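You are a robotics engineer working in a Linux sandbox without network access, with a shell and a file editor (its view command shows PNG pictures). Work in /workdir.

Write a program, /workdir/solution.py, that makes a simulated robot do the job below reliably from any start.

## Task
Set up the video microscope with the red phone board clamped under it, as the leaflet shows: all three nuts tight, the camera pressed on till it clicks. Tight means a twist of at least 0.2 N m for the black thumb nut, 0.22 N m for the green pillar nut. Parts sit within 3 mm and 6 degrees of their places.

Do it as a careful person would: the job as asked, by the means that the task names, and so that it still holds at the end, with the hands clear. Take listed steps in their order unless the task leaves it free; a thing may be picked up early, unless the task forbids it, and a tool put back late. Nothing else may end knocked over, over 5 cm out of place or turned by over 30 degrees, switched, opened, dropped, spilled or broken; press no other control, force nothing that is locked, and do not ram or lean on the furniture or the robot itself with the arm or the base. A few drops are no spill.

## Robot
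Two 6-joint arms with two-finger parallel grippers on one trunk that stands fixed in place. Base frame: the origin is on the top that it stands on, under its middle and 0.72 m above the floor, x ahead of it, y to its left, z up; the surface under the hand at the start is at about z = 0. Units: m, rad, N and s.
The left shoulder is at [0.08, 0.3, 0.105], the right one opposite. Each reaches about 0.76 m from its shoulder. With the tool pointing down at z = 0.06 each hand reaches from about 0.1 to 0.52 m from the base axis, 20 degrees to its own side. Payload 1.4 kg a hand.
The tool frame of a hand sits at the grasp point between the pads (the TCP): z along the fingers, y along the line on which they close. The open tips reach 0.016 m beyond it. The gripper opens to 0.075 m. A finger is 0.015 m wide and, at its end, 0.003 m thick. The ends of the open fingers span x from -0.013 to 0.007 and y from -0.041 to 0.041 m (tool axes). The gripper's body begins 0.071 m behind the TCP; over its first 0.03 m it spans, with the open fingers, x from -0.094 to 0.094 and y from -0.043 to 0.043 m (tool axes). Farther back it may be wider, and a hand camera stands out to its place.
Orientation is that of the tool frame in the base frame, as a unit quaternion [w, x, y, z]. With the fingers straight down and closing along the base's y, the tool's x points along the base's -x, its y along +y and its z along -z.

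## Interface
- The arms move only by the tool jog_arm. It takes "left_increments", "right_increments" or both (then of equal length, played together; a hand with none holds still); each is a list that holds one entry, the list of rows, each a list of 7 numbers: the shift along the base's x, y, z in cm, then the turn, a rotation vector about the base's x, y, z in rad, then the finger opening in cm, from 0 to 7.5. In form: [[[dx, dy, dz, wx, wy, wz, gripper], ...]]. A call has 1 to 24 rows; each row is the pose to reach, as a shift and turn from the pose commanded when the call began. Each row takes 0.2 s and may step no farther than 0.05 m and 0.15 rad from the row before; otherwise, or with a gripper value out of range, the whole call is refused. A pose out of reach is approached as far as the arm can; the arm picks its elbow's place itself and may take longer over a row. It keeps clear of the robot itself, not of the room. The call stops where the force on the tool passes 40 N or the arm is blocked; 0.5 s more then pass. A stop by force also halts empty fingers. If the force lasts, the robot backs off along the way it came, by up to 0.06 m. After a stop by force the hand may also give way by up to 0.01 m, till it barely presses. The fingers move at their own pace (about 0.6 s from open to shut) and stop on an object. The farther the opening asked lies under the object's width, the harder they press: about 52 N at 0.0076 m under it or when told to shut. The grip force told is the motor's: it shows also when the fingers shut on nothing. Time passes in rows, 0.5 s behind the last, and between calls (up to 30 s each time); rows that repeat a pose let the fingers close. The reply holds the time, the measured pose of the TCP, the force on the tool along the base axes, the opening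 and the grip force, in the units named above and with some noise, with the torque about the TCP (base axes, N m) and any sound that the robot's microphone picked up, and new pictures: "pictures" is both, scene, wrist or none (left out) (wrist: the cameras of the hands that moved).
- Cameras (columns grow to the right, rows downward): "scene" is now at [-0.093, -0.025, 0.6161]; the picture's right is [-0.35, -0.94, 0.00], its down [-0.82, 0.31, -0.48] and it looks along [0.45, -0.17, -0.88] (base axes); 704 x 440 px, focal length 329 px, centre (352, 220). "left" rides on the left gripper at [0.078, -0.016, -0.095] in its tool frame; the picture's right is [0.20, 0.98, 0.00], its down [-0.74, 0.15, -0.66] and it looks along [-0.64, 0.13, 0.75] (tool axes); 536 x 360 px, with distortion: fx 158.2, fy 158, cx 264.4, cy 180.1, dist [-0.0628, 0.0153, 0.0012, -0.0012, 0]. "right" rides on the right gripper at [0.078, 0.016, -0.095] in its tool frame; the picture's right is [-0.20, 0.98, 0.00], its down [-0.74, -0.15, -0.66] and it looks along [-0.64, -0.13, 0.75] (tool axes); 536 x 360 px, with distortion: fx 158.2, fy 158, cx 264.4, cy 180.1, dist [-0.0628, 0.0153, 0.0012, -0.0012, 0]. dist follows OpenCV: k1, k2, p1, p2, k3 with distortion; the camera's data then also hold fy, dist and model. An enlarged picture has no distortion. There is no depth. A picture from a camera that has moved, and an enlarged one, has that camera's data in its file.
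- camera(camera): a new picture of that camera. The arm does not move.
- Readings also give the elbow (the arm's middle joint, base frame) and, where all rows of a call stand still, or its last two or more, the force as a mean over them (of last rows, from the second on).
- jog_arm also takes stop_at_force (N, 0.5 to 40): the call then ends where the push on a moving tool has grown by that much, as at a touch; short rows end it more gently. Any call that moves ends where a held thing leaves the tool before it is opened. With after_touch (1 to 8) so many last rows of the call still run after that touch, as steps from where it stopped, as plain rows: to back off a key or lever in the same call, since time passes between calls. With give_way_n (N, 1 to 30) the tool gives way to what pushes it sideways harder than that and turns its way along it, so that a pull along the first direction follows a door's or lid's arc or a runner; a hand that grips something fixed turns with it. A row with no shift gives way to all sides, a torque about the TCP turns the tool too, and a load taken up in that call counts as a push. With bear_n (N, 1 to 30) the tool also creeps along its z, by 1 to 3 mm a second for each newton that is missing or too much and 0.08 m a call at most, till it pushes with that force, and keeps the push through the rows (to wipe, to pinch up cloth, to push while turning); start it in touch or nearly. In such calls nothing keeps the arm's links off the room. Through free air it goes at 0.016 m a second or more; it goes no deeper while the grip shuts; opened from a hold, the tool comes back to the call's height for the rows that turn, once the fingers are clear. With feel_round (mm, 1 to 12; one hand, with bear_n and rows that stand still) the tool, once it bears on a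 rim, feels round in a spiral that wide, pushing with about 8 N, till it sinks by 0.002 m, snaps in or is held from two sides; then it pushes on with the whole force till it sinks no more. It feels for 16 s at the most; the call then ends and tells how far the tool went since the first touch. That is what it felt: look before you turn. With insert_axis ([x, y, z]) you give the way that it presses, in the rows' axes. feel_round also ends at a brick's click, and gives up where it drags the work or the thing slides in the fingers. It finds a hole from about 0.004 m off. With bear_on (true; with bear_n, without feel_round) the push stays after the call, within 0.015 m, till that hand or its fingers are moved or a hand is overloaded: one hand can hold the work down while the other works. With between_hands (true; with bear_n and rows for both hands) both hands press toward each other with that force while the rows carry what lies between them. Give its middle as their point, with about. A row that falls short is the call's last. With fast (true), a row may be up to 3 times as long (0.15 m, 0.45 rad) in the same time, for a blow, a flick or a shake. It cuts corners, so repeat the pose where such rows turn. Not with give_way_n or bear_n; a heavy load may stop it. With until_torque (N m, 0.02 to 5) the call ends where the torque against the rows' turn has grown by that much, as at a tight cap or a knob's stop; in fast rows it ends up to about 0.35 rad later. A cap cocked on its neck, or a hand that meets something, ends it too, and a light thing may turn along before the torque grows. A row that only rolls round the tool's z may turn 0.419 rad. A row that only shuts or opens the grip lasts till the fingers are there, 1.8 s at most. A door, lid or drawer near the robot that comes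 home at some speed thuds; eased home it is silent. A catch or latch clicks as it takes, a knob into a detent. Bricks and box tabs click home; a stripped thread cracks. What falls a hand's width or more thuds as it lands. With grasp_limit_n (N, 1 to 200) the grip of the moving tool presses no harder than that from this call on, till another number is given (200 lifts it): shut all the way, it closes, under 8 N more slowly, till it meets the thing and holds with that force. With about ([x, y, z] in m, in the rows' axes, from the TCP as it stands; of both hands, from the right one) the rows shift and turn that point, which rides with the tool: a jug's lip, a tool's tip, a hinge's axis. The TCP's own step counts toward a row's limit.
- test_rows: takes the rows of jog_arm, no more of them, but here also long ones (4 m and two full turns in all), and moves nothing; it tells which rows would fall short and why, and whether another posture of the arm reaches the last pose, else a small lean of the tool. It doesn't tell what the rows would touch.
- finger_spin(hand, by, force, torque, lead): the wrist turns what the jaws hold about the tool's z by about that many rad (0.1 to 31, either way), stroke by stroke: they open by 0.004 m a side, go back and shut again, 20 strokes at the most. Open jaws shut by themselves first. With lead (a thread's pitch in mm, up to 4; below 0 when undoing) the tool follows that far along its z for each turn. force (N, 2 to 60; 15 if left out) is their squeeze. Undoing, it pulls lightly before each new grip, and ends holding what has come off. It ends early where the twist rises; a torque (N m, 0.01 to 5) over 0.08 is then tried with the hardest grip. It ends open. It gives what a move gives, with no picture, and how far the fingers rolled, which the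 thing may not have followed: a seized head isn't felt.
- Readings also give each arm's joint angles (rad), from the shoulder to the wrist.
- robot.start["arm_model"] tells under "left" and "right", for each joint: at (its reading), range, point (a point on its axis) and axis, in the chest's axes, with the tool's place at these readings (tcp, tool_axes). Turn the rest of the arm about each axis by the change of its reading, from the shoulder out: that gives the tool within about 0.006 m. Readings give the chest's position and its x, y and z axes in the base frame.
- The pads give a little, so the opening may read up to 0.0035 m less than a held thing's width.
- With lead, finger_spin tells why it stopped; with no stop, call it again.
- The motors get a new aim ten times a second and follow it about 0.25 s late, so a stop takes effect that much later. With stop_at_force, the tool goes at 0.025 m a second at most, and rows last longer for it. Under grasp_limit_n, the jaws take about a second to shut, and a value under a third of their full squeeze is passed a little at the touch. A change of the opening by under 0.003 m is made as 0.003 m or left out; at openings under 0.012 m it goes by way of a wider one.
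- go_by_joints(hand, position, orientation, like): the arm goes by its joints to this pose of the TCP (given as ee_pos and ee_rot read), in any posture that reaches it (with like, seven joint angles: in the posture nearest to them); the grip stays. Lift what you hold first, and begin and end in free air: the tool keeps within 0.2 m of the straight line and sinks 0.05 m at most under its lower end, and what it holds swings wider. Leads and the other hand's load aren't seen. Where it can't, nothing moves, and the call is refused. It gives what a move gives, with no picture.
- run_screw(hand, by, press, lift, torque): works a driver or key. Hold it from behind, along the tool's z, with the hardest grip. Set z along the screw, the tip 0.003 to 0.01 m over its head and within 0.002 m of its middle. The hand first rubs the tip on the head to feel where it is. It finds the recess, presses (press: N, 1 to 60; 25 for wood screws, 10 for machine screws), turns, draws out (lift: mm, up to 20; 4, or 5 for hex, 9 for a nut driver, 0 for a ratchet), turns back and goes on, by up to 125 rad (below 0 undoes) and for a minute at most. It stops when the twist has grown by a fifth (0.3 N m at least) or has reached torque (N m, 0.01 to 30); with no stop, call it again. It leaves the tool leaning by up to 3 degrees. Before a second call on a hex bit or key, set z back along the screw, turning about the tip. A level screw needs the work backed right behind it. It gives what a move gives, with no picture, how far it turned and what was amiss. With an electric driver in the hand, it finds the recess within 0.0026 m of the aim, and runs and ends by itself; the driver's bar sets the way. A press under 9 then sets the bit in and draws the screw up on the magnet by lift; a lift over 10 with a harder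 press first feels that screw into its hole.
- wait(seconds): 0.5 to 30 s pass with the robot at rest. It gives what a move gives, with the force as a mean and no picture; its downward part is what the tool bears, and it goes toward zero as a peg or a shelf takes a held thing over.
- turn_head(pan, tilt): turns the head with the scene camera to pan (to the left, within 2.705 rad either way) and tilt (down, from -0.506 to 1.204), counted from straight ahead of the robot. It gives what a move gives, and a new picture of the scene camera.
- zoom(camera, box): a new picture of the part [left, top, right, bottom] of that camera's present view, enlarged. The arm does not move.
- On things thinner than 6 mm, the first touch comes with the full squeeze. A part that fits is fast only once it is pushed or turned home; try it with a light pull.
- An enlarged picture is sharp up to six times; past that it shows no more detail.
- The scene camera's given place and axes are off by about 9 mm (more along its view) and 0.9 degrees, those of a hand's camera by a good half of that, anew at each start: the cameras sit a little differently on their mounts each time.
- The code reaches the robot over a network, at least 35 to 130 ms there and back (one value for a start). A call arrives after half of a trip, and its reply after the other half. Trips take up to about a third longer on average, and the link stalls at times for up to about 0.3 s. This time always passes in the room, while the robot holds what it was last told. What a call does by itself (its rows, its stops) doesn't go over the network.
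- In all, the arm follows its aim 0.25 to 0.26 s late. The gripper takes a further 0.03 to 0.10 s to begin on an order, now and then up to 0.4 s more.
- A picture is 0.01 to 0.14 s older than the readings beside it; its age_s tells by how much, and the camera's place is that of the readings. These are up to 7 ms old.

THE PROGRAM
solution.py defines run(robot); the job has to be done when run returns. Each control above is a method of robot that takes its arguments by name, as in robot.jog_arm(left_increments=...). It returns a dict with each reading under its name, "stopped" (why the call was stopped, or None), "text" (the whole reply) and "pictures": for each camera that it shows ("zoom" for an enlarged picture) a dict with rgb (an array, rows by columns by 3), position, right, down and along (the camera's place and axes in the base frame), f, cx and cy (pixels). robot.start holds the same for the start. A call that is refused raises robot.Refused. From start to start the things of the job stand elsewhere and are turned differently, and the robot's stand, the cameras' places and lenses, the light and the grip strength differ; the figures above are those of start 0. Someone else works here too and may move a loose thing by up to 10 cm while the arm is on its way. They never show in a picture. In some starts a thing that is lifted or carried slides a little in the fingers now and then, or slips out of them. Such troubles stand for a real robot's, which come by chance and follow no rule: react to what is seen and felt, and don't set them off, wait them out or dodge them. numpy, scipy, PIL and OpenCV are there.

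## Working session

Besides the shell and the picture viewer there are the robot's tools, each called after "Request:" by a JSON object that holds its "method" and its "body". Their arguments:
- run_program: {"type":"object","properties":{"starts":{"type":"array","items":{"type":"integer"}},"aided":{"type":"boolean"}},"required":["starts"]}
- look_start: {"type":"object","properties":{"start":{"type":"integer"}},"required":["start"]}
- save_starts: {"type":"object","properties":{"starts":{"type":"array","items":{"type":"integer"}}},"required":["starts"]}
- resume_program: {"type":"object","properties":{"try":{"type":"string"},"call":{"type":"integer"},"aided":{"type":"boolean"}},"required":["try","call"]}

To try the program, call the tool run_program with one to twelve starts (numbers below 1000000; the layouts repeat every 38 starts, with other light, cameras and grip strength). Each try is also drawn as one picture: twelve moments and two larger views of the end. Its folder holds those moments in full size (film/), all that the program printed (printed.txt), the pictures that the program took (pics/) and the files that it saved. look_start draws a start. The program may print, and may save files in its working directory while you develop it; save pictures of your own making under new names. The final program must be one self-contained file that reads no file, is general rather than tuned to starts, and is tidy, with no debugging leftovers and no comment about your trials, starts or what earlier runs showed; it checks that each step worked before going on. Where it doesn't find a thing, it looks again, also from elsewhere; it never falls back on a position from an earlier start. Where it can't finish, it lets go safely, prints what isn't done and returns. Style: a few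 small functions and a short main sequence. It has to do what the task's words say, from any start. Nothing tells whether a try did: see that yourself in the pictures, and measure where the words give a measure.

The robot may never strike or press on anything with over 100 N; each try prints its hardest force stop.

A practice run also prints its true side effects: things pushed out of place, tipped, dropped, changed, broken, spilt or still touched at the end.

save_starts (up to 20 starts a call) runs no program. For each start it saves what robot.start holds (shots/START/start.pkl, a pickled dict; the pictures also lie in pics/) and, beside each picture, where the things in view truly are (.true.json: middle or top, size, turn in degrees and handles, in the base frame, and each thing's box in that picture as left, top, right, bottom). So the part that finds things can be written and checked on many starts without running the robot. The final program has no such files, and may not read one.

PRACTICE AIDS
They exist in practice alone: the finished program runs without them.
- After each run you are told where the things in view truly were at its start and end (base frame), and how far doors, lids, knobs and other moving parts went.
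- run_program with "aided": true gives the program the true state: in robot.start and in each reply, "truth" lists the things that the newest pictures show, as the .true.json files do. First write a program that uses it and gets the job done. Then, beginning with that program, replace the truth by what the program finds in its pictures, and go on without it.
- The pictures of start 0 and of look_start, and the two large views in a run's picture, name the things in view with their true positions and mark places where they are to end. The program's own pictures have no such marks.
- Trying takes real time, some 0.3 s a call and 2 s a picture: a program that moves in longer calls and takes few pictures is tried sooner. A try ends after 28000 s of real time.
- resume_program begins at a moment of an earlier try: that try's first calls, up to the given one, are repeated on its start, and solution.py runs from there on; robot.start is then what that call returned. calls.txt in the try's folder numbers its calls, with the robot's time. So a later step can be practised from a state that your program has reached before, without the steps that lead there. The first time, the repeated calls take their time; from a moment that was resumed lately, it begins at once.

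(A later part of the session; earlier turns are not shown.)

```bash
cd /workdir; cat dev/src/25_search.py
```

```text
# ---------------------------------------------------------------- finding things by colour and outline

def tones(rgb):
    """Colours as two ratios and a brightness, all logarithmic."""
    red, green, blue = np.moveaxis(np.log(np.asarray(rgb, np.float32) + 15), -1, 0)
    return np.stack([red - green, blue - green, np.maximum(np.maximum(red, green), blue)], -1)


def likeness(seen, expected):
    """How well tones agree, from 0 to 1; shade and shine change a colour's depth more than its hue."""
    d, depth = seen - expected, np.hypot(expected[..., 0], expected[..., 1])
    width = 0.085 + 0.07 * (expected[..., 2] < 4.35)
    deeper = dots(d[..., :2], unit(expected[..., :2])) ** 2
    hue = (dots(d[..., :2], d[..., :2]) - deeper) / (width + 0.17 * depth) ** 2
    return np.exp(-0.5 * (hue + deeper / (width + 0.36 * depth) ** 2 + (d[..., 2] / 0.5) ** 2))


def lacks(view, shape, T, others):
    """Whether the colours where the shape should show are rather those of what lies behind it."""
    corners = np.clip(view.project(apply(T, shape.corners)), 0, view.size - 1)
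    pixels = np.stack(np.meshgrid(*np.linspace(corners.min(0), corners.max(0), 30).T), -1)
    there, gone = (cast(scene, view.T[:3, 3], view.rays(pixels.reshape(-1, 2)))[1] for scene in ([(shape, T), *others], others))
    seen, change = ((tones(rgb) - tones(gone)) * (1, 1, 0.5) for rgb in (view.colours(pixels, 1.5).reshape(-1, 3), there))
    telling = dots(change, change) > 0.04
    return telling.sum() > 25 and np.median(dots(seen, change)[telling] / dots(change, change)[telling]) < 1 / 3


def is_mat(seen):
    d = seen - tones(TABLE_COLOUR)
    return (np.hypot(d[..., 0], d[..., 1]) < 0.075) & (d[..., 2] > -0.9) & (d[..., 2] < 0.4)


def mat_colour(colours):
    """The colour that the mat has in this light and camera: the commonest one whose hue is near the usual."""
    colours = np.r_[[TABLE_COLOUR], colours]
    hues = (tones(colours) - tones(TABLE_COLOUR))[:, :2] + (0.01, 0.05)
    alike = cdist(hues[::4], hues) < 0.045
    return np.median(colours[alike[np.argmax(alike.sum(1) * np.exp(-dots(hues, hues)[::4] / 0.007))]], axis=0)


def sunk(shape, T, others):
    """Whether the shape, at that pose, would be well inside another."""
    level = np.abs(T[2, :3]) < 0.7
    inner = np.concatenate([shape.middle + (shape.points - shape.middle) * np.where(level, share, 1) for share in (0.3, 0.8)])
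    near = [(other, inv(U) @ T) for other, U in others if norm(apply(U, other.middle) - apply(T, shape.middle)) < shape.radius + other.radius]
    return any(other.distance(apply(U, inner)).min() < -0.5 for other, U in near)


def surfaced(shape, T, eye, others):
    """The pose T, drawn toward the eye till the shape lies on top of what it was in."""
    while sunk(shape, T, others):
        T = pose(0.8 * unit(eye - T[:3, 3])) @ T
    return T


TABLE_GRID = np.array([(x, y, 0.0) for x in range(-60, 760, 20) for y in range(-900, 700, 20)])


class Survey:
    """A wide view of the table, and which of its pixels show the bare mat, the robot, or a thing already found."""

    def __init__(self, camera, view, robot_bodies):
        self.camera, self.view, self.bodies = camera, view, robot_bodies
        pixels = view.project(TABLE_GRID)
        mat = mat_colour(self.lookup(view.rgb, pixels[view.inside(pixels)]))
        self.rgb = cv2.transform(cv2.GaussianBlur(view.rgb, (0, 0), 1.0), np.diag(TABLE_COLOUR / mat))
        self.mat = np.concatenate([is_mat(tones(rows)) for rows in np.array_split(self.rgb, 12)])
        self.robot, self.covered = np.zeros_like(self.mat), np.zeros_like(self.mat)
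        for shape, T in robot_bodies:
            for solid in shape.solids:
                self.robot |= self.outline(solid, T, 3)
        _, labels, stats, _ = cv2.connectedComponentsWithStats(np.uint8(self.robot & ~self.mat))
        self.robot &= (stats[:, cv2.CC_STAT_AREA] > 0.02 * labels.size)[labels]          # a small patch beside a link is no part of it
        self.explained = self.robot & ~self.mat

    def outline(self, solid, T, margin):
        mask, corners = np.zeros(self.mat.shape, np.uint8), apply(T, solid.corners)
        corners = corners[(corners - self.view.T[:3, 3]) @ self.view.T[:3, 2] > 15]
        if len(corners):
            hull = cv2.convexHull(np.clip(self.view.project(corners), -20000, 20000).astype(np.int32))
            cv2.fillConvexPoly(mask, hull, 1)
            cv2.polylines(mask, [hull], True, 1, int(2 * margin * self.view.scale(corners.mean(0))) + 1)
        return mask > 0

    def explain(self, shape, T):
        for solid in shape.solids:
            mask = self.outline(solid, T, 4)
            self.covered |= mask
            self.explained[mask] |= likeness(tones(self.rgb[mask]), tones(0.85 * solid.colour)) > 0.1

    def lookup(self, image, pixels):
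        at = np.clip(np.round(pixels).astype(int), 0, self.view.size - 1)
        return image[at[..., 1], at[..., 0]]

    def blots(self, shape, height):
        """Places at that height of the patches that show neither the mat nor anything known, and how well their sizes suit the shape."""
        odd = cv2.morphologyEx(np.uint8(~(self.mat | self.covered | self.robot)), cv2.MORPH_OPEN, np.ones((5, 5)))
        _, _, stats, centres = cv2.connectedComponentsWithStats(odd)
        places = self.view.on_level(centres[1:], height)
        areas = stats[1:, cv2.CC_STAT_AREA] / np.array([self.view.scale(place) for place in places]) ** 2
        return places, np.exp(-np.log(areas / shape.radius ** 2 / 1.5) ** 2)

    def candidates(self, shape, lie, turns, most):
        """Places where the shape's colours fill the space over its footprint and the mat lies round it, the likeliest first."""
        middle, floor, cells = apply(lie, shape.middle), apply(lie, shape.corners)[:, 2].min(), int(1.3 * shape.radius / 3) + 4
        patch = np.stack(np.meshgrid(*[3.0 * np.arange(-cells, cells + 1)] * 2, [-3000]), -1).reshape(-1, 3)
        depth = cast([(shape, lie)], middle + 3000 * UP, unit(patch))[0].reshape(2 * cells + 1, -1)
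        footprint = np.isfinite(depth)
        height = np.median(middle[2] - floor + 3000 - depth[footprint])
        grid = np.stack(np.meshgrid(np.arange(-80, 800, 3.0), np.arange(-950, 750, 3.0), floor), -1)[:, :, 0]
        colours = {tuple(solid.colour) for solid in shape.solids if solid.radius > 0.3 * shape.radius} - {BRIGHT}
        like, mat, sighted = np.ones(grid.shape[:2], np.float32), np.zeros(grid.shape[:2], np.float32), False
        for share in (0.2, 0.5, 0.85) if height > 12 else (0.7,):
            pixels = self.view.project(grid + UP * share * height)
            seen, bare = tones(self.lookup(self.rgb, pixels)), self.lookup(self.mat, pixels)
            known = ~self.lookup(self.explained, pixels) & self.view.inside(pixels)
            alike = np.max([likeness(seen, tones(0.85 * np.array(colour))) for colour in colours], 0)
            like = np.where(known, np.minimum(like, ndimage.grey_closing(2 * alike * ~bare, 3)), like)
            mat, sighted = np.maximum(mat, np.where(known, bare, 0.4)), sighted | known
        away = 3 * ndimage.distance_transform_edt(~footprint) - 0.2 * height
        strength = np.zeros(like.shape)
        for turn in turns:
            inner, rim = (ndimage.rotate(mask / mask.sum(), -math.degrees(turn), reshape=False, order=1) for mask in (footprint, (away > 2) & (away < 11)))
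            filled, unseen = cv2.filter2D(like * sighted, -1, inner), cv2.filter2D(np.float32(~sighted), -1, inner)
            filled += np.minimum(0.4 * unseen, filled) - 0.7 * cv2.filter2D(like * sighted, -1, rim)
            strength = np.maximum(strength, filled * np.minimum(1.6 * cv2.filter2D(mat, -1, rim), 1))
        peaks = (strength == ndimage.maximum_filter(strength, int(shape.radius / 3) + 3)) & (strength > max(0.05, 0.3 * strength.max()))
        return grid[peaks][np.argsort(-strength[peaks])[:most]]

    def agreement(self, thing, T, shifts):
        """How much the picture looks like the thing at T, for each of these level shifts. What has fallen may lie on something known."""
        shape, view, middle = thing.shape, self.view, apply(T, thing.shape.middle)
        corners, rim = view.project(apply(T, shape.corners)), 5 * view.scale(middle)
        lo, hi = corners.min(0) - rim, corners.max(0) + rim
        step = math.sqrt(np.prod(hi - lo) / 400)
        pixels = np.stack(np.meshgrid(np.arange(lo[0], hi[0], step), np.arange(lo[1], hi[1], step)), -1)
        _, colour, owner = cast([(shape, T)], view.T[:3, 3], view.rays(pixels.reshape(-1, 2)))
        inside = (owner == 0).reshape(pixels.shape[:2])
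        distance, nearest = ndimage.distance_transform_edt(~inside, return_indices=True)
        used = distance <= max(rim / step, 1)
        expected, inside = tones(colour).reshape(*inside.shape, 3)[nearest[0], nearest[1]][used], inside[used]
        at = pixels[used] + (view.project(middle + shifts) - view.project(middle))[:, None]
        like = likeness(tones(self.lookup(self.rgb, at)), expected) * ~self.lookup(self.mat, at)
        unknown = np.where(inside, np.maximum(0.6 * like, 0.25), np.minimum(like, 0.25)) if thing.dropped else 0.25
        like = np.where(view.inside(at, 0), np.where(self.lookup(self.explained, at), unknown, like), 0.25)
        return like @ np.where(inside, 1 / max(inside.sum(), 1), -0.7 / max((~inside).sum(), 1))

    def guess(self, thing, R, place):
        """How well the thing, turned so, suits the picture with its middle near that place, and its best pose there."""
        reach = np.linspace(-1, 1, 9) * max(0.22 * thing.shape.radius, 6)
        shifts, T = np.array(list(product(reach, reach, [0]))), pose(place - R @ thing.shape.middle, R)
        agreement = self.agreement(thing, T, shifts)
        return agreement.max(), pose(shifts[agreement.argmax()]) @ T

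    def best_fit(self, thing, guesses, others, yaw=0.07):
        """The best fit from unlike guesses, with its merit. What has fallen may lie aslant or on top of something."""
        shape, best, tried = thing.shape, (0.0, None), []
        doubt, aslant = max(2.5, 0.04 * shape.radius), 0.012 + 0.09 * thing.dropped
        for _, T in sorted(guesses, key=lambda guess: -guess[0]):
            if len(tried) < 6 + 8 * thing.dropped and all(norm(gap(T, U) * (1, 1, 1, 30, 30, 30)) > 14 for U in tried):
                tried.append(T)
                T = self.guess(thing, T[:3, :3], apply(T, shape.middle))[1]
                T = surfaced(shape, T, self.view.T[:3, 3], others) if thing.dropped else T
                fit = locate(self.view, shape, T, spread((doubt, doubt, 2 + 6 * thing.dropped), (aslant, aslant, yaw)), others)
                merit = fit.score * self.agreement(thing, fit.T, np.zeros((1, 3)))[0] * (fit.count > 12)
                best = max(best, (merit, fit), key=lambda found: found[0])
        return best

    def find(self, thing, lie, others):
        """The best fit of a thing that lies so, turned any way, with its merit."""
        shape, height = thing.shape, apply(lie, thing.shape.middle)[2]
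        turns = np.arange(0, 2 * PI / (thing.symmetry if abs(lie[2, 2]) > 0.7 else 1) - 0.01, min(11 / shape.radius, 0.26))
        blots, suits = self.blots(shape, height)
        places = *self.candidates(shape, lie, turns, 14), *blots[np.argsort(-suits)[:min(3, (suits > 0.4).sum())]]
        guesses = [self.guess(thing, rz(turn) @ lie[:3, :3], np.r_[place[:2], height]) for place in places for turn in turns]
        return self.best_fit(thing, guesses, others, 0.07 if len(turns) > 1 else 0.001)

    def find_leaning(self, thing, place, others):
        """The best fit of a thing that shows at that place, whichever way it leans, with its merit."""
        def guess(R, place):
            return self.guess(thing, R, self.view.on_level(self.view.project(place), -((shape.corners - shape.middle) @ R[2]).min()))

        shape, chance = thing.shape, np.random.default_rng(0)
        guesses = [guess(R, place) for R in Rotation.from_quat(chance.normal(size=(900, 4))).as_matrix()]
        guesses = sorted(guesses, key=lambda guess: -guess[0])[:20]
        for size in np.geomspace(0.25, 0.06, 40):
            tries = [guess(rot(chance.normal(0, size, 3)) @ T[:3, :3], apply(T, shape.middle)) for _, T in guesses]
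            guesses = [max(pair, key=lambda guess: guess[0]) for pair in zip(guesses, tries)]
        return self.best_fit(thing, guesses, others, 0.1)
```

```bash
cd /workdir; for s in 65 69 70 72 82; do echo == $s; grep -n -i -m6 "search\|missed\|found" runs/056_start$s/dbg.txt | cut -c1-220; done; export OMP_NUM_THREADS=1; (timeout 400 python3 dev/t_fast.py 1 0 0 1 2 3 4 > /tmp/f1.txt 2>&1 &) ; timeout 400 python3 dev/t_fast.py 2 0 5 6 7 8 9 > /tmp/f2.txt 2>&1; sleep 15; cat /tmp/f1.txt /tmp/f2.txt | cut -c1-400
```

```text
== 65
72:[55 95s] SEARCH washer
79:[98 136s] FOUND washer [ 106. -404.   -0.] up 1.00 views 6
414:[377 642s] SEARCH right thumb nut
419:[379 642s] FOUND right thumb nut [ 555. -146.   12.] up 0.05 views 1
429:[397 705s] SEARCH right thumb nut
434:[399 705s] FOUND right thumb nut [ 559. -166.   13.] up -0.00 views 1
== 69
72:[54 92s] SEARCH green nut
74:[56 92s] FOUND green nut [454.  15.  -0.] up 1.00 views 1
== 70
71:[55 101s] SEARCH ring lamp
73:[57 101s] FOUND ring lamp [ 511. -179.    0.] up 1.00 views 1
74:[57 101s] SEARCH blue camera
78:[72 117s] FOUND blue camera [ 157. -305.   -0.] up 1.00 views 3
== 72
72:[55 95s] SEARCH right gold clamp
80:[99 163s] FOUND right gold clamp [568. 192.  -0.] up 1.00 views 7
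== 82
72:[55 97s] SEARCH right thumb nut
82:[104 168s] FOUND right thumb nut [586. 111.  -0.] up 1.00 views 9
98:[119 221s] SEARCH teal cradle
103:[125 230s] FOUND teal cradle [469.  11.  59.] up -0.89 views 2
109:[133 259s] SEARCH teal cradle
118:[159 280s] FOUND teal cradle [457.  -4.  84.] up -0.79 views 4
1 0 0 [277. -86.] 23s 17: oran r0t-30, wash r0t0 VIA
1 0 1 [ 274. -385.] 20s 18: crad r0t20k14 VIA, brac r2t-10 c2.8, moni r0t0 VIA
1 0 2 [ 278. -135.] 33s 19: +moni r0t58 VIA, long l0t0 VIA, brac r1t0 VIA
1 0 3 [276. -85.] 30s 18: focu r0t0 VIA, +wash r0t-30 VIA, gree r0t30 c2.6
1 0 4 [ 279. -135.] 27s 18: oran r0t58 c2.6, brac r0t0 VIA, moni r3t40 VIA
2 0 5 [ 178. -180.] 20s 19: clam l0t0 VIA, thum r0t40 VIA, oran r0t-20 VIA
2 0 6 [276. -88.] 31s 19: clam l0t53 c2.3 VIA, focu r0t0 VIA, moni r0t50 VIA
2 0 7 [ 278. -183.] 23s 17: brac r0t0 VIA, wash r0t-30 c2.3, moni l1t70
2 0 8 [276. -85.] 29s 18: clam l0t30 VIA, wash l0t30 c3.3 VIA, gree r0t53 c2.6
2 0 9 [279. -85.] 44s 20: clam l0t0 VIA, long l0t-10 VIA, oran r0t56k14 c3.2 VIA, brac r0t0 VIA
```

```bash
cd /workdir; cat dev/src/60_bench.py
```

```text
# ---------------------------------------------------------------- the bench: things, looking and finding a way

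ROUND = 24                                        # the symmetry given to round things
ON_TABLE = spread((25, 25, 0.1), (0.001, 0.001, 0.2))
MODEL_ERROR = spread(0.12, 0.003)
LEAST_ROOMS = 0.5, -1.5, -3.5                     # round the hand at a grasp, which is reckoned with some mm to spare
GIRTH = np.repeat([74.0, 97.5], [8, 4])           # the robot keeps its arms apart as if their spines were this thick


class Thing(Frame):
    """Something with a shape. It lies at height rest till it is moved, and looks the same after each 1/symmetry turn."""

    def __init__(self, belief, name, shape, symmetry=1, rest=0.0):
        super().__init__(belief, None, pose(), spread(0, 0))
        self.name, self.shape, self.symmetry, self.rest = name, shape, symmetry, rest
        self.found = self.mapped = self.dropped = self.seated = False

    @property
    def middle(self):
        return apply(self.T, self.shape.middle)

    @property
    def corners(self):
        return apply(self.T, self.shape.corners)

    @property
    def upright(self):
        return self.T[2, 2] > 0.7

    def lose(self):
        self.attach(None)
        self.found, self.dropped, self.rest = False, True, 0.0

    def turns(self):
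        return [pose(R=rz(2 * PI * k / self.symmetry)) for k in range(self.symmetry)]

    @property
    def reversible(self):
        """Whether it is the same either way up."""
        return len(self.shape.solids) == 1

    def lies(self):
        """The ways in which it may lie on the table: upright or, once it has fallen, rolled over about its length."""
        size, lies = self.shape.hi - self.shape.lo, [pose((0, 0, self.rest))]
        for quarters in (1, 2, 3)[:self.dropped * (1 if self.reversible else 3)]:
            R = (ry if size[1] > size[0] + 1 else rx)(quarters * PI / 2)
            *base, height = np.abs(R) @ size
            if min(base) > 0.37 * height:
                lies.append(pose((0, 0, -(self.shape.corners @ R[2]).min()), R))
        return lies

    def lie(self, T):
        """The way in which it lies at that pose."""
        return max(self.lies(), key=lambda lie: max(lie[2, :3] @ (T @ turn)[2, :3] for turn in self.turns()))


class Clutter:
    """How far points are from whatever else stands about: all that could lie behind pixels which don't show bare mat."""
    CELL, CORNER, COUNT = 10.0, np.array([-400.0, -1100.0, 0.0]), (140, 220, 72)

    def __init__(self, surveys):
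        floor = np.stack(np.meshgrid(*map(np.arange, self.COUNT[:2]), 0, indexing='ij'), -1)[:, :, 0] * self.CELL + self.CORNER
        free, mat = np.zeros((*floor.shape[:2], 30), bool), np.zeros(floor.shape[:2], bool)
        for survey in surveys:
            survey.camera.recall(survey.view)
            bare = cv2.morphologyEx(survey.mat.astype(np.uint8), cv2.MORPH_OPEN, np.ones((7, 7))) > 0
            clear = cv2.morphologyEx((bare | survey.covered).astype(np.uint8), cv2.MORPH_CLOSE, np.ones((5, 5))) > 0
            for level in reversed(range(free.shape[2])):
                pixels = survey.view.project(floor + UP * level * self.CELL)
                inside = survey.view.inside(pixels)
                free[..., level] |= inside & (survey.lookup(clear, pixels) | survey.lookup(survey.robot, pixels) & (floor[..., 0] < 150))
            mat |= inside & survey.lookup(bare, pixels)
        labels, _ = ndimage.label(ndimage.binary_opening(mat))
        rows = np.argwhere(labels == np.bincount(labels[labels > 0]).argmax())
        table = cv2.fillConvexPoly(np.zeros(mat.shape, np.uint8), cv2.convexHull(np.r_[rows, rows * (0, 1)][:, ::-1].astype(np.int32)), 1)
        height = np.where(free.any(2), np.minimum((free.argmax(2) + 1) // 2, 8), self.COUNT[2])
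        height[floor[..., 0] < 20] = 0
        tall, rows = ndimage.median_filter(height, 2) == self.COUNT[2], np.arange(self.COUNT[0])[:, None]
        behind = rows - np.maximum.accumulate(np.where(~tall & (table > 0), rows, -99))
        height = np.where(tall & (behind < 15), 2 * behind + 2, height)                 # the leaflets lean back
        self.set_heights(ndimage.median_filter(np.where(table, height, self.COUNT[2]), 2))

    def set_heights(self, height):
        self.height, self.room = height, np.full(self.COUNT, np.inf, np.float32)
        for level in np.unique(height[height > 0]):
            aside, above = ndimage.distance_transform_edt(height < level), np.maximum(np.arange(self.COUNT[2]) - level + 1, 0)
            self.room = np.minimum(self.room, self.CELL * np.hypot(aside[..., None], above, dtype=np.float32))

    def distance(self, points):
        return ndimage.map_coordinates(self.room, ((points - self.CORNER) / self.CELL).T, order=1, mode='nearest')


class Bench:
    def __init__(self, robot):
        self.robot, self.belief = robot, Belief()
        self.arms = [Arm(robot, self.belief, hand) for hand in SIDE]
        self.arms[1].other, self.arms[0].other = self.arms
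        self.head = Head(robot, self.belief)
        self.plan, self.least_room = None, LEAST_ROOMS[0]
        self.things, self.surveys, self.clutter, self.chance = [], [], None, np.random.default_rng(0)
        self.jaws, self.stand = Thing(self.belief, 'fingers', None), self.add(Thing(self.belief, 'stand', STAND))

    def add(self, thing):
        self.things.append(thing)
        return thing

    @property
    def parts(self):
        return [thing for thing in self.things if isinstance(thing, Part)]

    def scene(self, *without):
        return [(thing.shape, thing.T) for thing in self.things if thing.found and thing not in without]

    def robot_bodies(self):
        return [body for arm in self.arms for body in arm.bodies(arm.q)] + [MAST]

    def see(self, view, camera, thing, slack=None, least=0.45, others=None):
        """Fits the thing to the view and learns from that; tells whether it is there.

        slack tells which frames may have slipped, and how far; it is emptied when the view shows that they have.
        """
        def fitted(cov):                          # the stand has many edges that could pass for those of a part on it
            fit = locate(view, thing.shape, thing.T, cov, others)
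            return Fit(fit.T) if isinstance(thing.parent, Thing) and lacks(view, thing.shape, fit.T, others) else fit

        view.T = camera.T
        if others is None:
            arm = camera.parent
            others = self.scene(thing) + (self.robot_bodies() if camera is self.head else arm.bodies(arm.q)[:1] + arm.other.bodies(arm.other.q))
        doubt = thing.doubt(camera) + MODEL_ERROR
        fit = fitted(doubt)
        if slack:
            known, enough = self.belief.P.copy(), max(0.5 * fit.count, 35 + 0.6 * thing.shape.radius)
            for frame, cov in slack.items():
                frame.loosen(cov)
            wide = thing.doubt(camera) + MODEL_ERROR
            if fit.score < 0.85:
                far = fitted(wide)
                fit = far if far.score > max(fit.score + 0.15, 0.6) and far.count > enough else fit
            surprise = gap(thing.T, fit.T)
            if fit.score < 0.6 or fit.count <= enough or surprise @ (np.linalg.inv(doubt) - np.linalg.inv(wide)) @ surprise < 14:
                self.belief.P = known
            else:
                slack.clear()
        return fit.count >= 12 and fit.score >= least and self.learn(camera, thing, fit)

    def learn(self, camera, thing, fit):
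        """Takes in a fit, allowing for a model that is a little off, most of all in the distance that its size tells."""
        carry, sight = lever(fit.T[:3, 3] - fit.middle), np.r_[fit.middle - camera.T[:3, 3], 0, 0, 0] * 0.2 / thing.shape.radius
        soften = np.linalg.inv(np.eye(6) + fit.info @ (carry @ MODEL_ERROR @ carry.T + np.outer(sight, sight)))
        self.belief.observe(thing.slope(camera), soften @ fit.info, soften @ (fit.pull + fit.info @ gap(thing.T, fit.T)))
        return True

    def look(self, camera, things, slack=None, points=None):
        """Takes one picture of the things and gives those that it shows. The slack goes for the first and the last."""
        points = np.concatenate([thing.corners for thing in things]) if points is None else points
        if not camera.face(points):
            return []
        view = camera.zoom(points, 16.0 if slack else 8.0)
        return [thing for thing in things if self.see(view, camera, thing, slack if thing in (things[0], things[-1]) else None)]

    def look_round(self, arm, things, slack, points=None):
        """Looks from both hands and from the head. If one of them finds a slip, those before it look again."""
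        cameras, shown = [arm.camera, arm.other.camera, self.head], []
        for k, camera in enumerate(cameras):
            unused = bool(slack)
            shown += self.look(camera, things, slack, points)
            if unused and not slack:
                cameras += cameras[:k]
        return shown

    def clearance(self, arm, path, opening, load=None, without=(), beside=(PARKED,)):
        """The least room round the arm, and round a load (points in the tool frame), at each of these joint angles.

        beside lists the joint angles that the other arm takes meanwhile.
        """
        balls = np.array([arm.balls(q, opening) for q in path])
        if load is not None:
            balls = np.concatenate([balls, [np.c_[apply(arm.tool(q), load), np.zeros(len(load))] for q in path]], 1)
        radius = padded(balls[..., 3])
        room = np.minimum(balls[..., 2] + 6, self.clutter.distance(balls[..., :3].reshape(-1, 3)).reshape(radius.shape) + 6) - radius
        own = [(FOOT_ZONE, arm.foot), (FOOT, arm.foot), MAST]
        others = [(FOOT_ZONE, arm.other.foot), (COLUMN_ZONE, arm.other.foot), *(body for q in beside for body in arm.other.bodies(q))]
        for bodies, extra in ((self.scene(*without), 0), (own, 4), (others, 7)):
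            for shape, T in bodies:
                local = apply(inv(T), balls[..., :3])
                near = ((local > shape.lo - radius[..., None] - 40) & (local < shape.hi + radius[..., None] + 40)).all(-1)
                room[near] = np.minimum(room[near], shape.distance(local[near]) - radius[near] - extra)
        for k, q in enumerate(path):
            upper = apply(inv(arm.mount.T @ pose(links(q)[0], rz(q[0]) @ ry(q[1]))), balls[k, 8:, :3])
            room[k, 8:] = np.minimum(room[k, 8:], UPPER_LINK.distance(upper) - radius[k, 8:] - 6)
        apart = cdist(np.concatenate([arm.spine(q) for q in path]), np.concatenate([arm.other.spine(q) for q in beside]))
        apart = apart - np.tile(GIRTH, len(path))[:, None] - np.tile(GIRTH, len(beside))
        return np.minimum(room.min(1), 2 * apart.reshape(len(path), -1).min(1)).clip(max=40)

    def travel(self, arm, q, opening=None):
        """Takes the arm to those joint angles, with the other one out of the way. The fingers only move in free air."""
        self.park(arm.other)
        if arm.adrift and not arm.held:
            self.park(arm)
        if opening not in (None, arm.opening):
            self.swing(arm, Route(self, arm, arm.target).climb(arm.target)[-1])
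            arm.grip(opening)
        self.swing(arm, q)

    def visit(self, arm, q, opening=None):
        """Travels there if it can, and tells whether it did."""
        with suppress(Trouble):
            self.travel(arm, q, opening)
            return True
        return False

    def park(self, arm):
        if np.abs(arm.q - PARKED).max() > 0.15:
            self.swing(arm, PARKED)
        if arm.adrift:
            arm.anchor()

    def swing(self, arm, q):
        for _ in range(3):
            try:
                return arm.swing(*Route(self, arm, q).find())
            except Stopped as stop:
                print(f'The {arm.hand} arm was held up: {stop}')
        raise Trouble(f'the {arm.hand} arm does not get through')


class Route:
    """The search for a way along which an arm, with what it holds, can swing to a goal."""

    def __init__(self, bench, arm, goal):
        self.bench, self.arm, self.ends = bench, arm, [arm.target, goal]
        self.load = None if arm.held is None else apply(arm.held.local, arm.held.shape.sketch)
        self.chance, self.checked, self.ample = bench.chance, {}, 22
        self.tight = self.room(self.ends) - 2

    def room(self, path):
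        arm = self.arm
        room = self.bench.clearance(arm, path, arm.width if arm.held else max(arm.width, arm.opening), self.load, [arm.held], [arm.other.q])
        return np.where([arm.nimble(q) for q in path], room, np.minimum(room, 0))

    def tips(self, path):
        return np.array([self.arm.tool(q)[:3, 3] for q in path])

    def free(self, path):
        """Where there is room enough; near its ends the way may be as tight as they are."""
        away = np.linalg.norm(self.tips(path)[:, None] - self.tips(self.ends), axis=2)
        return self.room(path) > np.minimum((self.tight + self.ample / 150 * away).min(1), self.ample)

    def climb(self, q):
        """Short steps from q toward ever more room."""
        steps = []
        for _ in range(10):
            tries = q + joint_moves(q, unit(self.chance.normal(size=(40, 6)) + (0, 0, 1, 0, 0, 0)) * 22 / LEVERAGE, 30.0)
            room = self.room(tries)
            q = tries[room.argmax()]
            steps.append(q)
            if room.max() > 34:
                break
        return steps

    def level_stops(self):
        """Stops over the straight swing, and nearer to the foot and farther from it, with the tool turned as it is there."""
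        stops = [self.arm.solve(self.arm.raised(pose(out * rz(q[0])[:, 0]) @ self.arm.tool(q), rise))
                 for q, rise, out in product(np.linspace(*self.ends, 4), (0, 45, 90, 135), (0, -70, 70)) if rise or out]
        return [q for q in stops if q is not None]

    def shortest(self, nodes):
        """The shortest chain of nodes from the first to the second with all its links free, or None."""
        spots = np.c_[np.array(nodes) * (60, 60, 60, 60, 60, 40), self.tips(nodes)]
        cost = np.linalg.norm(spots[:, None] - spots, axis=2) ** 1.05 + 40
        if self.arm.held:                                 # a load is best kept low
            cost *= 1 + (spots[:, None, 8] + spots[:, 8]) / 250
        while True:
            for (a, b), free in self.checked.items():
                cost[a, b] = cost[b, a] = cost[a, b] if free else np.inf
            before, chain = dijkstra(cost, indices=1, return_predecessors=True)[1], [0]
            if before[0] < 0 or len(self.checked) > 900:
                return None
            while chain[-1] != 1:
                chain.append(before[chain[-1]])
            for link in zip(chain, chain[1:]):
                if link not in self.checked:
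                    self.checked[link] = self.free(joint_steps(nodes[link[0]], nodes[link[1]], 12.0, 0.1)).all()
                if not self.checked[link]:
                    break
            else:
                return [nodes[k] for k in chain[1:]]

    def find(self):
        nodes = list(self.ends)
        for attempt, self.ample in enumerate((22, 22, 22, 15, 15, 10, 10)):
            stops = self.level_stops() if self.arm.held and not attempt else []
            self.checked = {link: free for link, free in self.checked.items() if free or attempt not in (3, 5)}
            for end in self.ends:
                steps = self.climb(end)
                tucked = np.r_[steps[-1][0], -0.45, 1.2, 1.2, 0, steps[-1][5]]
                stops += steps + [steps[-1] + share * (tucked - steps[-1]) - (0, rise, 0, 0, 0, 0) + self.chance.normal(0, 0.1 * attempt, 6)
                                  for share in (0, 0.2, 0.45, 0.9) for rise in (0, 0.15, 0.35) if share or rise]
            nodes += [q for q, free in zip(stops, self.free(stops)) if free]
            way = self.shortest(nodes)
            if way:
                return way
        raise Trouble('there is no clear way for the arm')
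```

```bash
cd /workdir; cat dev/src/85_skills.py | head -220
```

```text
# ---------------------------------------------------------------- picking and placing

STAND_DECK = 22.9                                 # just over the blocks of the clamps
NUDGED, FALLEN = spread((12, 12, 0.3), (0.003, 0.003, 0.2)), spread((8, 8, 4), (0.1, 0.1, 0.2))


def in_hand(part, slide, across=0.4):
    """The doubt about a held part that may have slid that far between the fingers, mostly downward."""
    carry, down = lever(part.local[:3, 3]), np.r_[part.parent.T[2, :3] * (slide, 0, slide), 0, 0, 0]
    return carry @ (spread((across * slide, 0.1, across * slide), (0.004, 0.025 * slide, 0.004)) + np.outer(down, down)) @ carry.T


def over(part, goal, height):
    """The tool's pose that holds the part that high over its goal."""
    T = lifted(goal, height)
    return part.parent.eased(T @ inv(part.local), T[:3, 3]) if height > part.seat.snug + 4 else T @ inv(part.local)


def look_at_held(bench, part):
    """Looks how the part hangs in the fingers."""
    bench.look(part.parent.camera, [part], {part: in_hand(part, 8.0, 0.6)})


def take_hold(plan):
    """Shuts the fingers on the part. That centres it between them, and squares it up unless it jams on its edges."""
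    part, arm = plan.part, plan.arm
    arm.grip(0, max(plan.pinch.squeeze, 80 * abs(plan.skew)))
    excess = arm.width + 1.5 - plan.pinch.width
    if not -3.5 < excess < 3.5 + 22 * abs(plan.skew):
        part.dropped = True
        part.loosen(NUDGED)
        raise Trouble(f'the fingers did not shut on the {part.name}')
    x, _, z, _, pitch, _ = gap(pose(), inv(part.T @ plan.approach) @ arm.T)
    part.put(arm, arm.T @ inv((plan.approach if excess > 5 else plan.grasp) @ pose((x, 0, z), ry(pitch))), spread(0, 0))
    part.loosen(in_hand(part, 0.5, 1.2 + 15 * abs(plan.skew)) + spread(0, 0.1 * abs(plan.skew)))
    arm.held, arm.held_width, arm.clicked = part, arm.width, False


def likeliest_lie(view, part, others):
    """The evidence, pose and lie that suit a close view of a fallen part best. Each way up is fitted roughly, and again where the best one lies."""
    believed = part.lie(part.T)
    best = 0, part.T, believed
    for doubt in (FALLEN, FALLEN / 9):
        _, seen, was = best
        for lie in part.lies():
            T = seen if (lie == was).all() else levelled(seen, was) @ inv(was) @ lie
            T = pose((apply(seen, part.shape.middle) - apply(T, part.shape.middle)) * (1, 1, 0)) @ T
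            T = locate(view, part.shape, T, doubt, others).T
            merit = evidence(view, part.shape, T, others) * (1.12 if (lie == believed).all() else 1)
            best = max(best, (merit, T, lie), key=lambda find: find[0])
    return best


def tell_lie(bench, arm, part):
    """Looks from close by which way up a part lies that has fallen; some of its sides are much alike from afar."""
    view = arm.camera.zoom(part.corners, 16)
    merit, T, lie = likeliest_lie(view, part, bench.scene(part) + arm.bodies(arm.q)[:1])
    if merit > 15 and (lie != part.lie(part.T)).any():
        part.put(None, *repose(bench, part, T, view.T[:3, 3]))


def examine(bench, part):
    """Takes the nearer hand to where it can tell how a fallen part lies."""
    arm = min(bench.arms, key=lambda arm: norm(arm.foot[:3, 3] - part.middle))
    choices = outlooks(bench, arm, part.middle)
    for q in islice((q for q in choices if in_sight(arm, q, part.corners, bench.scene(part) + arm.bodies(q)[:1]).mean() > 0.9), 1):
        bench.travel(arm, q, WIDE_OPEN)
        tell_lie(bench, arm, part)
        bench.look(arm.camera, [part], {part: FALLEN, arm: SWAY})


def make_sure(bench, plan, margin=12):
    """Looks from the hand, or else from the head, whether the part still lies where the plan has it."""
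    part, arm = plan.part, plan.arm
    part.loosen(spread((1, 1, 0), (0, 0, 0.02)))
    slack, round_it = {part: FALLEN if part.dropped else NUDGED}, np.concatenate([part.corners + margin * rz(k * PI / 2)[0] for k in range(4)])
    if hidden(bench, plan, arm.q, part.T):
        bench.look(bench.head, [part], slack, round_it)
    else:
        if part.dropped and margin and unit(arm.camera.T[:3, 3] - part.middle)[2] > 0.55:
            tell_lie(bench, arm, part)
        part.found = bool(bench.look(arm.camera, [part], {**slack, arm: SWAY}, round_it))
    if not part.found or norm(gap(part.origin @ plan.grasp, part.T @ plan.grasp) * (1, 1, 1, 12, 12, 0)) > 12:
        bench.plan = None if part.found else plan
        raise Trouble(f'the {part.name} is not where it was')


def fetch(bench, plan):
    """Goes to the part, makes sure of it from close by, if need be over what is in the way, and takes hold of it."""
    part, arm = plan.part, plan.arm
    part.local = part.local @ plan.pick_turn
    part.origin = part.T
    before = backed(part.T @ plan.approach, STANDOFF)
    higher = (arm.solve(lifted(before, rise)) for rise in range(20, 140, 20) if hidden(bench, plan, arm.joints(before), part.T))
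    for q in islice((q for q in higher if q is not None and not hidden(bench, plan, q, part.T) and bench.clearance(arm, [q], plan.opening)[0] > 5), 1):
        bench.travel(arm, q, plan.opening)
        make_sure(bench, plan)
    bench.travel(arm, arm.joints(before), plan.opening)
    for distance in (14, 0, 0):
        make_sure(bench, plan, distance)
        goal = backed(part.T @ plan.approach, distance)
        miss = arm.settle(goal, np.array([1.5, 1.5, 0.8]) + distance)
        if miss > 5 + distance + max(goal[2, 3] - arm.T[2, 3], 0):
            arm.line(backed(arm.T, STANDOFF - distance), 8.0)
            part.found = False
            raise Trouble(f'something is in the way at the {part.name}')
        if miss < 2.2 and not distance:
            break
    part.origin = part.T
    take_hold(plan)


def lift(bench, plan):
    """Raises the held part clear of the table, or of its guide, and looks how it hangs."""
    part, arm = plan.part, plan.arm
    rise = part.seat.entry + 14 - part.miss[2] if part.near_seat else STANDOFF + part.origin[2, 3] - part.T[2, 3]
    while rise > 0 and arm.solve(arm.raised(arm.aimed, rise)) is None:
        rise -= 2
    arm.line(arm.raised(arm.aimed, max(rise, 0)), 8.0)
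    part.loosen(in_hand(part, 0.6))
    look_at_held(bench, part)
    bench.look(bench.head, [part], {arm: SWAY})


def attend(bench, plan):
    """Takes the idle hand to where its camera sees the held part and its seat from another side than the working one."""
    part, arm, idle = plan.part, plan.arm, plan.arm.other
    spot, work = part.seat.T[:3, 3] + UP * part.seat.entry, [plan.goal @ pose(R=rz(-k * plan.sweep / 3)) @ plan.grasp for k in range(4)]
    beside = [arm.q, *(arm.joints(backed(lifted(T, plan.drop), back)) for T in work[:4 if plan.sweep else 1] for back in (0, STANDOFF))]
    side = unit((arm.camera.T[:3, 3] - spot)[:2])
    points = np.r_[apply(lifted(plan.goal, part.seat.entry + 6), part.shape.sketch), apply(plan.goal, part.shape.sketch)]
    bodies = bench.scene(part) + arm.bodies(arm.q)

    def cost(way):
        return abs(norm(way) - 240) / 200 + 2 * abs(unit(way)[2] - 0.5) + abs(unit(way[:2]) @ side) / 2

    choices = outlooks(bench, idle, spot, cost, [q for q in beside if q is not None])
    shown = [in_sight(idle, q, points, bodies + idle.bodies(q)[:1]).mean() - k / 200 for k, q in enumerate(choices)]
    try:
        if choices:
            bench.swing(idle, choices[np.argmax(shown)])
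    except Trouble:
        bench.park(idle)


def see_stand(bench, arm):
    """Makes sure of the stand, which slides easily, from the idle hand and the head, or else from the working hand."""
    stand = bench.stand
    stand.loosen(spread((0.1, 0.1, 0), (0, 0, 0.001)))
    seen = bench.look(arm.other.camera, [stand], {stand: NUDGED / 4, arm.other: SWAY}) + bench.look(bench.head, [stand], {stand: NUDGED / 4})
    if not (seen or bench.look(arm.camera, [stand], {stand: NUDGED / 4})):
        find_again(bench, stand)
        raise Trouble('the stand has shifted')


def watch(bench, plan):
    """Looks at the held part and what it is to go on, from both hands and from the head."""
    part, arm, stand = plan.part, plan.arm, bench.stand
    see_stand(bench, arm)
    spot = part.seat.T[:3, 3] + UP * part.seat.entry
    marks = [t for t in bench.things if t is stand or t.seated and t.shape.distance(apply(inv(t.T), spot[None]))[0] < 45]
    near = np.r_[part.corners, spot + np.array([(x, y, -min(spot[2] - 10, 45)) for x in (-20, 20) for y in (-20, 20)])]
    part.loosen(in_hand(part, 0.5))
    look_at_held(bench, part)
    bench.look_round(arm, [*marks, part], {arm: SWAY}, near)


def allow_for_slide(bench, plan):
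    """Makes sure that the hand has room at the seat with the part as it now hangs."""
    actual = replace(plan, grasp=inv(plan.part.local))
    if norm(gap(plan.grasp, actual.grasp) * (1, 1, 1, 50, 50, 50)) > 6:
        cost, plan.drop = seat_cost(bench, actual, plan.goal)
        if cost == np.inf:
            raise Trouble(f'the {plan.part.name} has slid too far in the fingers')


def carry(bench, plan):
    """Brings the held part close over its seat."""
    part, arm, entry = plan.part, plan.arm, plan.part.seat.entry
    allow_for_slide(bench, plan)
    stops = [arm.joints(over(part, plan.goal, entry + rise)) for rise in (26, 20, 14, 8)]
    stops = [q for q in stops if q is not None and arm.nimble(q)]
    if not stops:
        raise Trouble(f'the {part.name} cannot be held over its place')
    bench.travel(arm, stops[0])
    part.seat.allow_for_play()
    attend(bench, plan)
    watch(bench, plan)
    allow_for_slide(bench, plan)
    arm.settle(over(part, plan.goal, entry + 6), 1.5)
    watch(bench, plan)


def wiggle(bench, plan, T, size, depth, hopping=False):
    """Rubs the held part round about the tool pose T, pressing lightly so that it drops into its guide, and lets it sink."""
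    arm, axis, path = plan.arm, pose(apply(T, plan.part.local[:3, 3])), []
    way, twist = bench.chance.uniform(0, 2 * PI), (0.015 if size > 2 else 0.04) * (plan.part.symmetry < ROUND)
    for k in range(18):
        reach = size * math.sin(1.26 * k) * (not hopping)
        shift = pose(reach * rz(way + 0.29 * k)[:, 0] - 1.5 * UP, rz(twist * math.sin(0.9 * k)))
        hop = hopping * size / 400 * bench.chance.choice((-1, 1), 6) * bench.chance.uniform(0.6, 1.3, 6)
        path.append(arm.pushing(axis @ shift @ inv(axis) @ T, axis[:3, 3], 0.7) + hop)
    arm.send(arm.along(T, 2.5) + path + arm.along(lifted(T, -depth), 1.6, start=lifted(T, -3)))


def resting_height(plan):
    """How high over its seat the part is when the hand can take it no lower."""
    part, seat = plan.part, plan.part.seat
    tips = apply(inv(part.local), fingers(round(plan.arm.width)).corners)[:, 2].min()
    return seat.thread or (3.0 if seat.click else max(plan.drop, -tips))


def beside_stud(plan, attempt):
    """Feels whether a nut that has gone down hangs free instead of resting on its thread."""
    part, arm = plan.part, plan.arm
    arm.line(lifted(arm.T, -part.miss[2] - 2.5), 2.0)
    free = part.miss[2] < 2.3 - attempt / 3 or norm(part.miss[:2]) > 4.2 + attempt / 4
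    arm.relax()
    if free:
        arm.loosen(SWAY)
```

```bash
cd /workdir; cat dev/src/85_skills.py | tail -n +221; cat dev/src/90_main.py
```

```text
    return free


def enter(bench, plan):
    """Gets the part into its guide. Where it catches, it is raised and tried again close by."""
    part, arm, level = plan.part, plan.arm, plan.part.seat.snug
    for attempt in range(20):
        goal = pose(0.6 * math.sqrt(attempt) * rz(2.4 * attempt)[:, 0]) @ plan.goal
        arm.glide(over(part, goal, level + 4))
        end = min(resting_height(plan), level)
        wiggle(bench, plan, over(part, goal, level), 4.0, min(7, level - end + 4), (attempt + (part.symmetry == ROUND)) % 2)
        down = part.miss[2] < max(level - 3.2, end + 1.5 + attempt / 20)
        if down and not (part.seat.twist and beside_stud(plan, attempt)):
            return
        arm.line(lifted(arm.T, level + 6 - part.miss[2]), 4.0)
        if part.seat.twist and part.miss[2] < level - 1.5:
            return arm.relax()
        if down or attempt % 3 == 1:
            watch(bench, plan)
    raise Trouble(f'the {part.name} does not go onto its guide')


def lay(bench, plan):
    """Holds a part that is too thin to feel its pocket just over it, and shifts it till it is seen to be in line."""
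    part, arm = plan.part, plan.arm
    for attempt in range(5):
        arm.settle(over(part, plan.goal, max(resting_height(plan), 1.5) + 1.0), np.array([0.4, 0.4, 0.9]))
        watch(bench, plan)
        if np.abs(part.corners - apply(plan.goal, part.shape.corners))[:, :2].max() < 0.55 + attempt / 10:
            return


def slide(bench, plan):
    """Follows the guide down. Where the part sticks, it is rocked and held more loosely."""
    part, arm, stuck = plan.part, plan.arm, 0
    while (way := part.miss[2] - resting_height(plan)) > 1.8 and stuck < 4:
        before = part.miss[2]
        arm.line(lifted(arm.T, -min(way + 3, 10)), 2.0)
        if before - part.miss[2] < min(way - 1.8, 4):
            stuck += 1
            if part.seat.let_go and part.symmetry > 1:
                arm.grip(0, 4)
            wiggle(bench, plan, arm.T, 1.0, 4)
    if way > max(part.seat.let_go - plan.drop, 4) or norm(part.miss[:2]) > 6:
        raise Trouble(f'the {part.name} does not go down')
    plan.drop = max(part.miss[2], 0) * bool(part.seat.let_go)


def screw_down(plan):
    """Turns a nut clockwise, stroke by stroke, till three strokes running have ended against its twist."""
    part, arm, goal, tight = plan.part, plan.arm, plan.goal, 0
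    shares = np.linspace(0, 1, int(plan.sweep / 0.13) + 2)
    arc = [arm.joints(lifted(goal, 0.5 - 2 * share) @ pose(R=rz(-plan.sweep * share)) @ plan.grasp) for share in shares]
    for _ in range(int(2.5 * part.seat.thread * 2 * PI / plan.sweep)):
        arm.opening = plan.pinch.width + 9
        reached = np.argmin([norm(q - arm.q) for q in arc])
        arm.send([arm.target, *joint_steps(arm.q, arc[reached], 10.0, 0.1)[1:-1], *arc[reached::-1]])
        arm.opening = 0
        try:
            arm.send([arm.target, *arc[1:]], until_torque=part.seat.twist + 0.1)
            tight = 0
        except Stopped as stop:
            tight = tight + 1 if 'torque' in str(stop) else 0
        part.put(arm, lifted(goal, part.seat.thread / 2), spread(1.0, 0.01))
        if tight == 3:
            part.loose = False
            return
    raise Trouble(f'the {part.name} does not come tight')


def press_on(plan):
    """Pushes the part straight down, harder and harder, till it clicks."""
    part, arm = plan.part, plan.arm
    for force in range(4, 39, 2):
        T = over(part, plan.goal, part.miss[2])
        arm.send(joint_steps(arm.target, arm.pushing(T, part.middle, force), 8.0, 0.05)[1:])
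        if arm.clicked:
            return
    raise Trouble(f'the {part.name} does not click')


def let_go(plan, host):
    """Opens the fingers and draws them back."""
    part, arm = plan.part, plan.arm
    arm.relax()
    arm.held = None
    part.attach(host)
    part.loose &= not (part.seat.click and arm.clicked)
    arm.grip(min(max(plan.pinch.width, arm.width) + (8 if host else 13), WIDE_OPEN))
    arm.line(backed(arm.aimed, arm.scope(arm.aimed, plan.retreat)), 8.0)


def touchdown(bench, plan):
    """The tool's pose at which the part as it now hangs meets the table at its stopover, level if that can be done."""
    part, goal = plan.part, plan.stopover @ plan.seat_turn
    level = pick_cost(bench, replace(plan, grasp=inv(part.local), skew=0), goal, [part]) < np.inf
    tool = goal @ (inv(part.local) if level else plan.grasp)
    return lifted(tool, apply(goal, part.shape.corners)[:, 2].min() - apply(tool @ part.local, part.shape.corners)[:, 2].min())


def set_down(bench, plan):
    """Carries the held part to its stopover and leaves it there."""
    part, arm = plan.part, plan.arm
    bench.travel(arm, arm.joints(arm.raised(touchdown(bench, plan), STANDOFF)))
    look_at_held(bench, part)
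    tool = touchdown(bench, plan)
    arm.settle(lifted(tool, 6), 2.5)
    arm.line(lifted(tool, -4), 2.0)
    let_go(plan, None)
    part.put(None, levelled(part.T, plan.stopover @ plan.seat_turn), spread((2, 2, 0.1), (0.001, 0.001, 0.04)))
    part.rest = part.T[2, 3] * part.upright
    if plan.lean:
        part.lose()


def vantages(bench, arm, point):
    """Leaves the hand where it is, then takes it out of the way, then to other places from which it sees the point."""
    yield
    bench.park(arm)
    yield
    for q in outlooks(bench, arm, point)[:9:4]:
        if bench.visit(arm, q):
            yield


def check(bench, plan):
    """Looks whether the part sits on its seat, from elsewhere too if it does not show at once or seems to be off."""
    part, seat, arm, doubts = plan.part, plan.part.seat, plan.arm, 0
    astray = spread((2, 2, 1 + max(plan.drop / 2, min(seat.entry, 25) / 3)), 0.05)
    seat.allow_for_play()
    for _ in vantages(bench, arm, apply(seat.T, part.shape.middle)):
        see_stand(bench, arm)
        part.put(seat.host, seat.T, spread((0.7, 0.7, 1.2), 0.02))
        part.found = part in bench.look_round(arm, [seat.host, part], {part: astray})
        doubts += part.found and not part.home
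        if part.home or doubts == 2:
            break
    if not part.found:
        part.lose()
    part.loose |= bool(seat.twist) and not part.home
    part.seated = part.home and not part.loose


def pushers(bench, part, point, way):
    """Ways for fingertips to stand against that point of a seated flat part's edge, just over the blocks of the clamps.

    One finger of the open hand takes a long side; the nearly shut hand takes an end, astride the stud.
    """
    low, opening = STAND_DECK - part.seat.T[2, 3], 13 if way[1] else part.pinches[0].width + 9
    for arm, side, tilt in product(bench.arms, (1, -1), TILTS[4:]):
        pinch = Pinch(opening, low, low + 2.5)
        tool = pinch.tool(side, tilt)
        pad = apply(tool, PAD)
        reach = (pad[pad[:, 2] < pinch.high] @ way).max() if way[1] else -opening / 2
        yield Plan(part, arm, pinch, pose(point - reach * way) @ tool, abs(tilt))


def push_edge(bench, part, point, way, distance):
    """Pushes a flat part that way, from that distance till that point of its edge is in its place."""
    def costed(plan):
        end = part.seat.T @ plan.grasp
        start = pose(-(distance + 4) * ahead) @ end
        return replace(plan, cost=plan.cost + strain(bench, plan.arm, [end, start, backed(start, STANDOFF)], plan.pinch.width, [part]))

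    ahead = part.seat.T[:3, :3] @ way
    for plan in cheapest(map(costed, pushers(bench, part, point, way)))[:1]:
        arm, start = plan.arm, pose(-(distance + 4) * way) @ plan.grasp
        bench.travel(arm, arm.joints(backed(part.seat.T @ start, STANDOFF)), plan.pinch.width)
        for height in (8, 0):
            bench.look(arm.camera, [bench.stand], {arm: SWAY})
            if arm.settle(lifted(part.seat.T @ start, height), np.array([1.5, 1.5, 0.7]) + height) > 5 + height:
                arm.line(backed(arm.T, STANDOFF), 8.0)
                return arm
        for beyond in (2, 3.5, 5, 6.5):
            arm.line(part.seat.T @ pose(beyond * way) @ plan.grasp, 0.8)
            if gap(part.seat.T @ plan.grasp, arm.T)[:3] @ ahead > 0.8:
                break
        arm.line(lifted(part.seat.T @ start, 2), 3.0)
        arm.line(backed(arm.aimed, STANDOFF), 8.0)
        return arm


def nudge(bench, plan):
    """Pushes a flat part that rides on its guides in between them, each time where its edge stands out most."""
    part, (x, y, _) = plan.part, plan.part.shape.hi
    points = np.array([(0, y, 0), (0, -y, 0), *((side * x, along, 0) for side in (1, -1) for along in (0, 22, -22))])
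    ways = -np.sign(points) * np.where(points[:, :1], (1, 0, 0), (0, 1, 0))
    for _ in range(6):
        out = dots(points - apply(inv(part.seat.T) @ part.T, points), ways) - np.abs(points[:, 1] * ways[:, 0]) / 100
        if part.seated or not part.found or out.max() > 9:
            return
        k = np.argmax(out + bench.chance.normal(0, 0.25, len(out)))
        check(bench, replace(plan, arm=push_edge(bench, part, points[k], ways[k], max(out[k], 0)) or plan.arm))


# ---------------------------------------------------------------- the job

def prepare(bench):
    """Finds the stand and the parts, and learns the errors of the arms and cameras."""
    for arm in bench.arms:
        rise(arm)
    survey_table(bench)
    if not bench.stand.found:
        find_again(bench, bench.stand)
    calibrate(bench)
    for part in bench.parts:
        if not part.found:
            search(bench, part)


def deliver(bench, plan):
    """Brings the held part to its seat, fastens it and lets go."""
    part = plan.part
    if not (part.loose and part.engaged):
        lift(bench, plan)
        carry(bench, plan)
        if part.shape is BOARD:
            lay(bench, plan)
        else:
            enter(bench, plan)
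            if not part.seat.twist:
                slide(bench, plan)
    if part.seat.twist:
        screw_down(plan)
    if part.seat.click:
        press_on(plan)
    let_go(plan, part.seat.host)
    check(bench, plan)
    if part.shape in (CRADLE, BOARD):
        nudge(bench, plan)
    if not part.seated:
        raise Trouble(f'the {part.name} does not sit right')


def advance(bench, part):
    """Takes the part to its seat or, if it lies badly for that, it or another to a handier place."""
    for thing in (bench.stand, *bench.parts):
        if not thing.found and (thing.mapped or thing in (bench.stand, part) or part.shape is BRACKET):
            find_again(bench, thing)
            if thing.dropped:
                examine(bench, thing)
    bench.plan = plan = choose(bench, part)
    fetch(bench, plan)
    if plan.stopover is None:
        deliver(bench, plan)
    else:
        lift(bench, plan)
        set_down(bench, plan)


def withdraw(bench, arm):
    """Raises an empty hand over the loose things, as far as there is room."""
    path, room = [], min(bench.clearance(arm, [arm.q], arm.width)[0], 10) - 1
    for rise in np.arange(10, 125 - arm.T[2, 3], 10):
        q = arm.solve(lifted(arm.aimed, rise))
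        if q is None or bench.clearance(arm, [q], arm.width)[0] < room:
            break
        path.append(q)
    arm.send(path)


def recover(bench, plan):
    """Frees the hand after something went wrong."""
    part, arm = plan.part, plan.arm
    if arm.held and part.engaged and plan.stopover is None:
        plan.drop = max(part.miss[2], 0)
        let_go(plan, part.seat.host)
        check(bench, plan)
    elif arm.held:
        lift(bench, plan)
        spots = [part.origin] if part.shape is BOARD else free_spots(bench, part) or [part.origin]
        spots += [] if part.origin[2, 2] > 0.7 else free_spots(bench, part, part.lie(part.origin))
        set_down(bench, min((setting_down(bench, [plan], T) for T in spots), key=lambda way: way.cost))
    else:
        if arm.width < plan.pinch.width + 6:
            arm.grip(plan.opening)
        if part.near_seat and plan.stopover is None:
            check(bench, plan)
        elif not part.found:
            withdraw(bench, arm)


def install(bench, part):
    """Brings one part to its seat, beginning anew whenever something goes wrong."""
    unfinished = None
    for _ in range(14):
        try:
            if unfinished:
                recover(bench, unfinished)
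            bench.plan = unfinished = None
            if not part.seated:
                advance(bench, part)
        except Trouble as trouble:
            print(f'{trouble}; trying again')
            unfinished = bench.plan
            if unfinished:
                unfinished.part.failed.append(unfinished)
        if part.seated and not unfinished:
            return
    raise Hopeless(f'the {part.name} could not be put in its place')


def finish(bench):
    """Lays down what is still held and takes both hands clear."""
    for arm in bench.arms:
        try:
            if arm.held:
                recover(bench, bench.plan)
            bench.park(arm)
        except Trouble as trouble:
            print(f'The {arm.hand} hand is not clear: {trouble}')


def run(robot):
    bench = Bench(robot)
    add_kit(bench)
    try:
        prepare(bench)
        for part in bench.parts:
            install(bench, part)
    except (Trouble, Hopeless) as trouble:
        print(f'Stopped: {trouble}. Not in place:', ', '.join(part.name for part in bench.parts if not part.seated))
    finish(bench)
```

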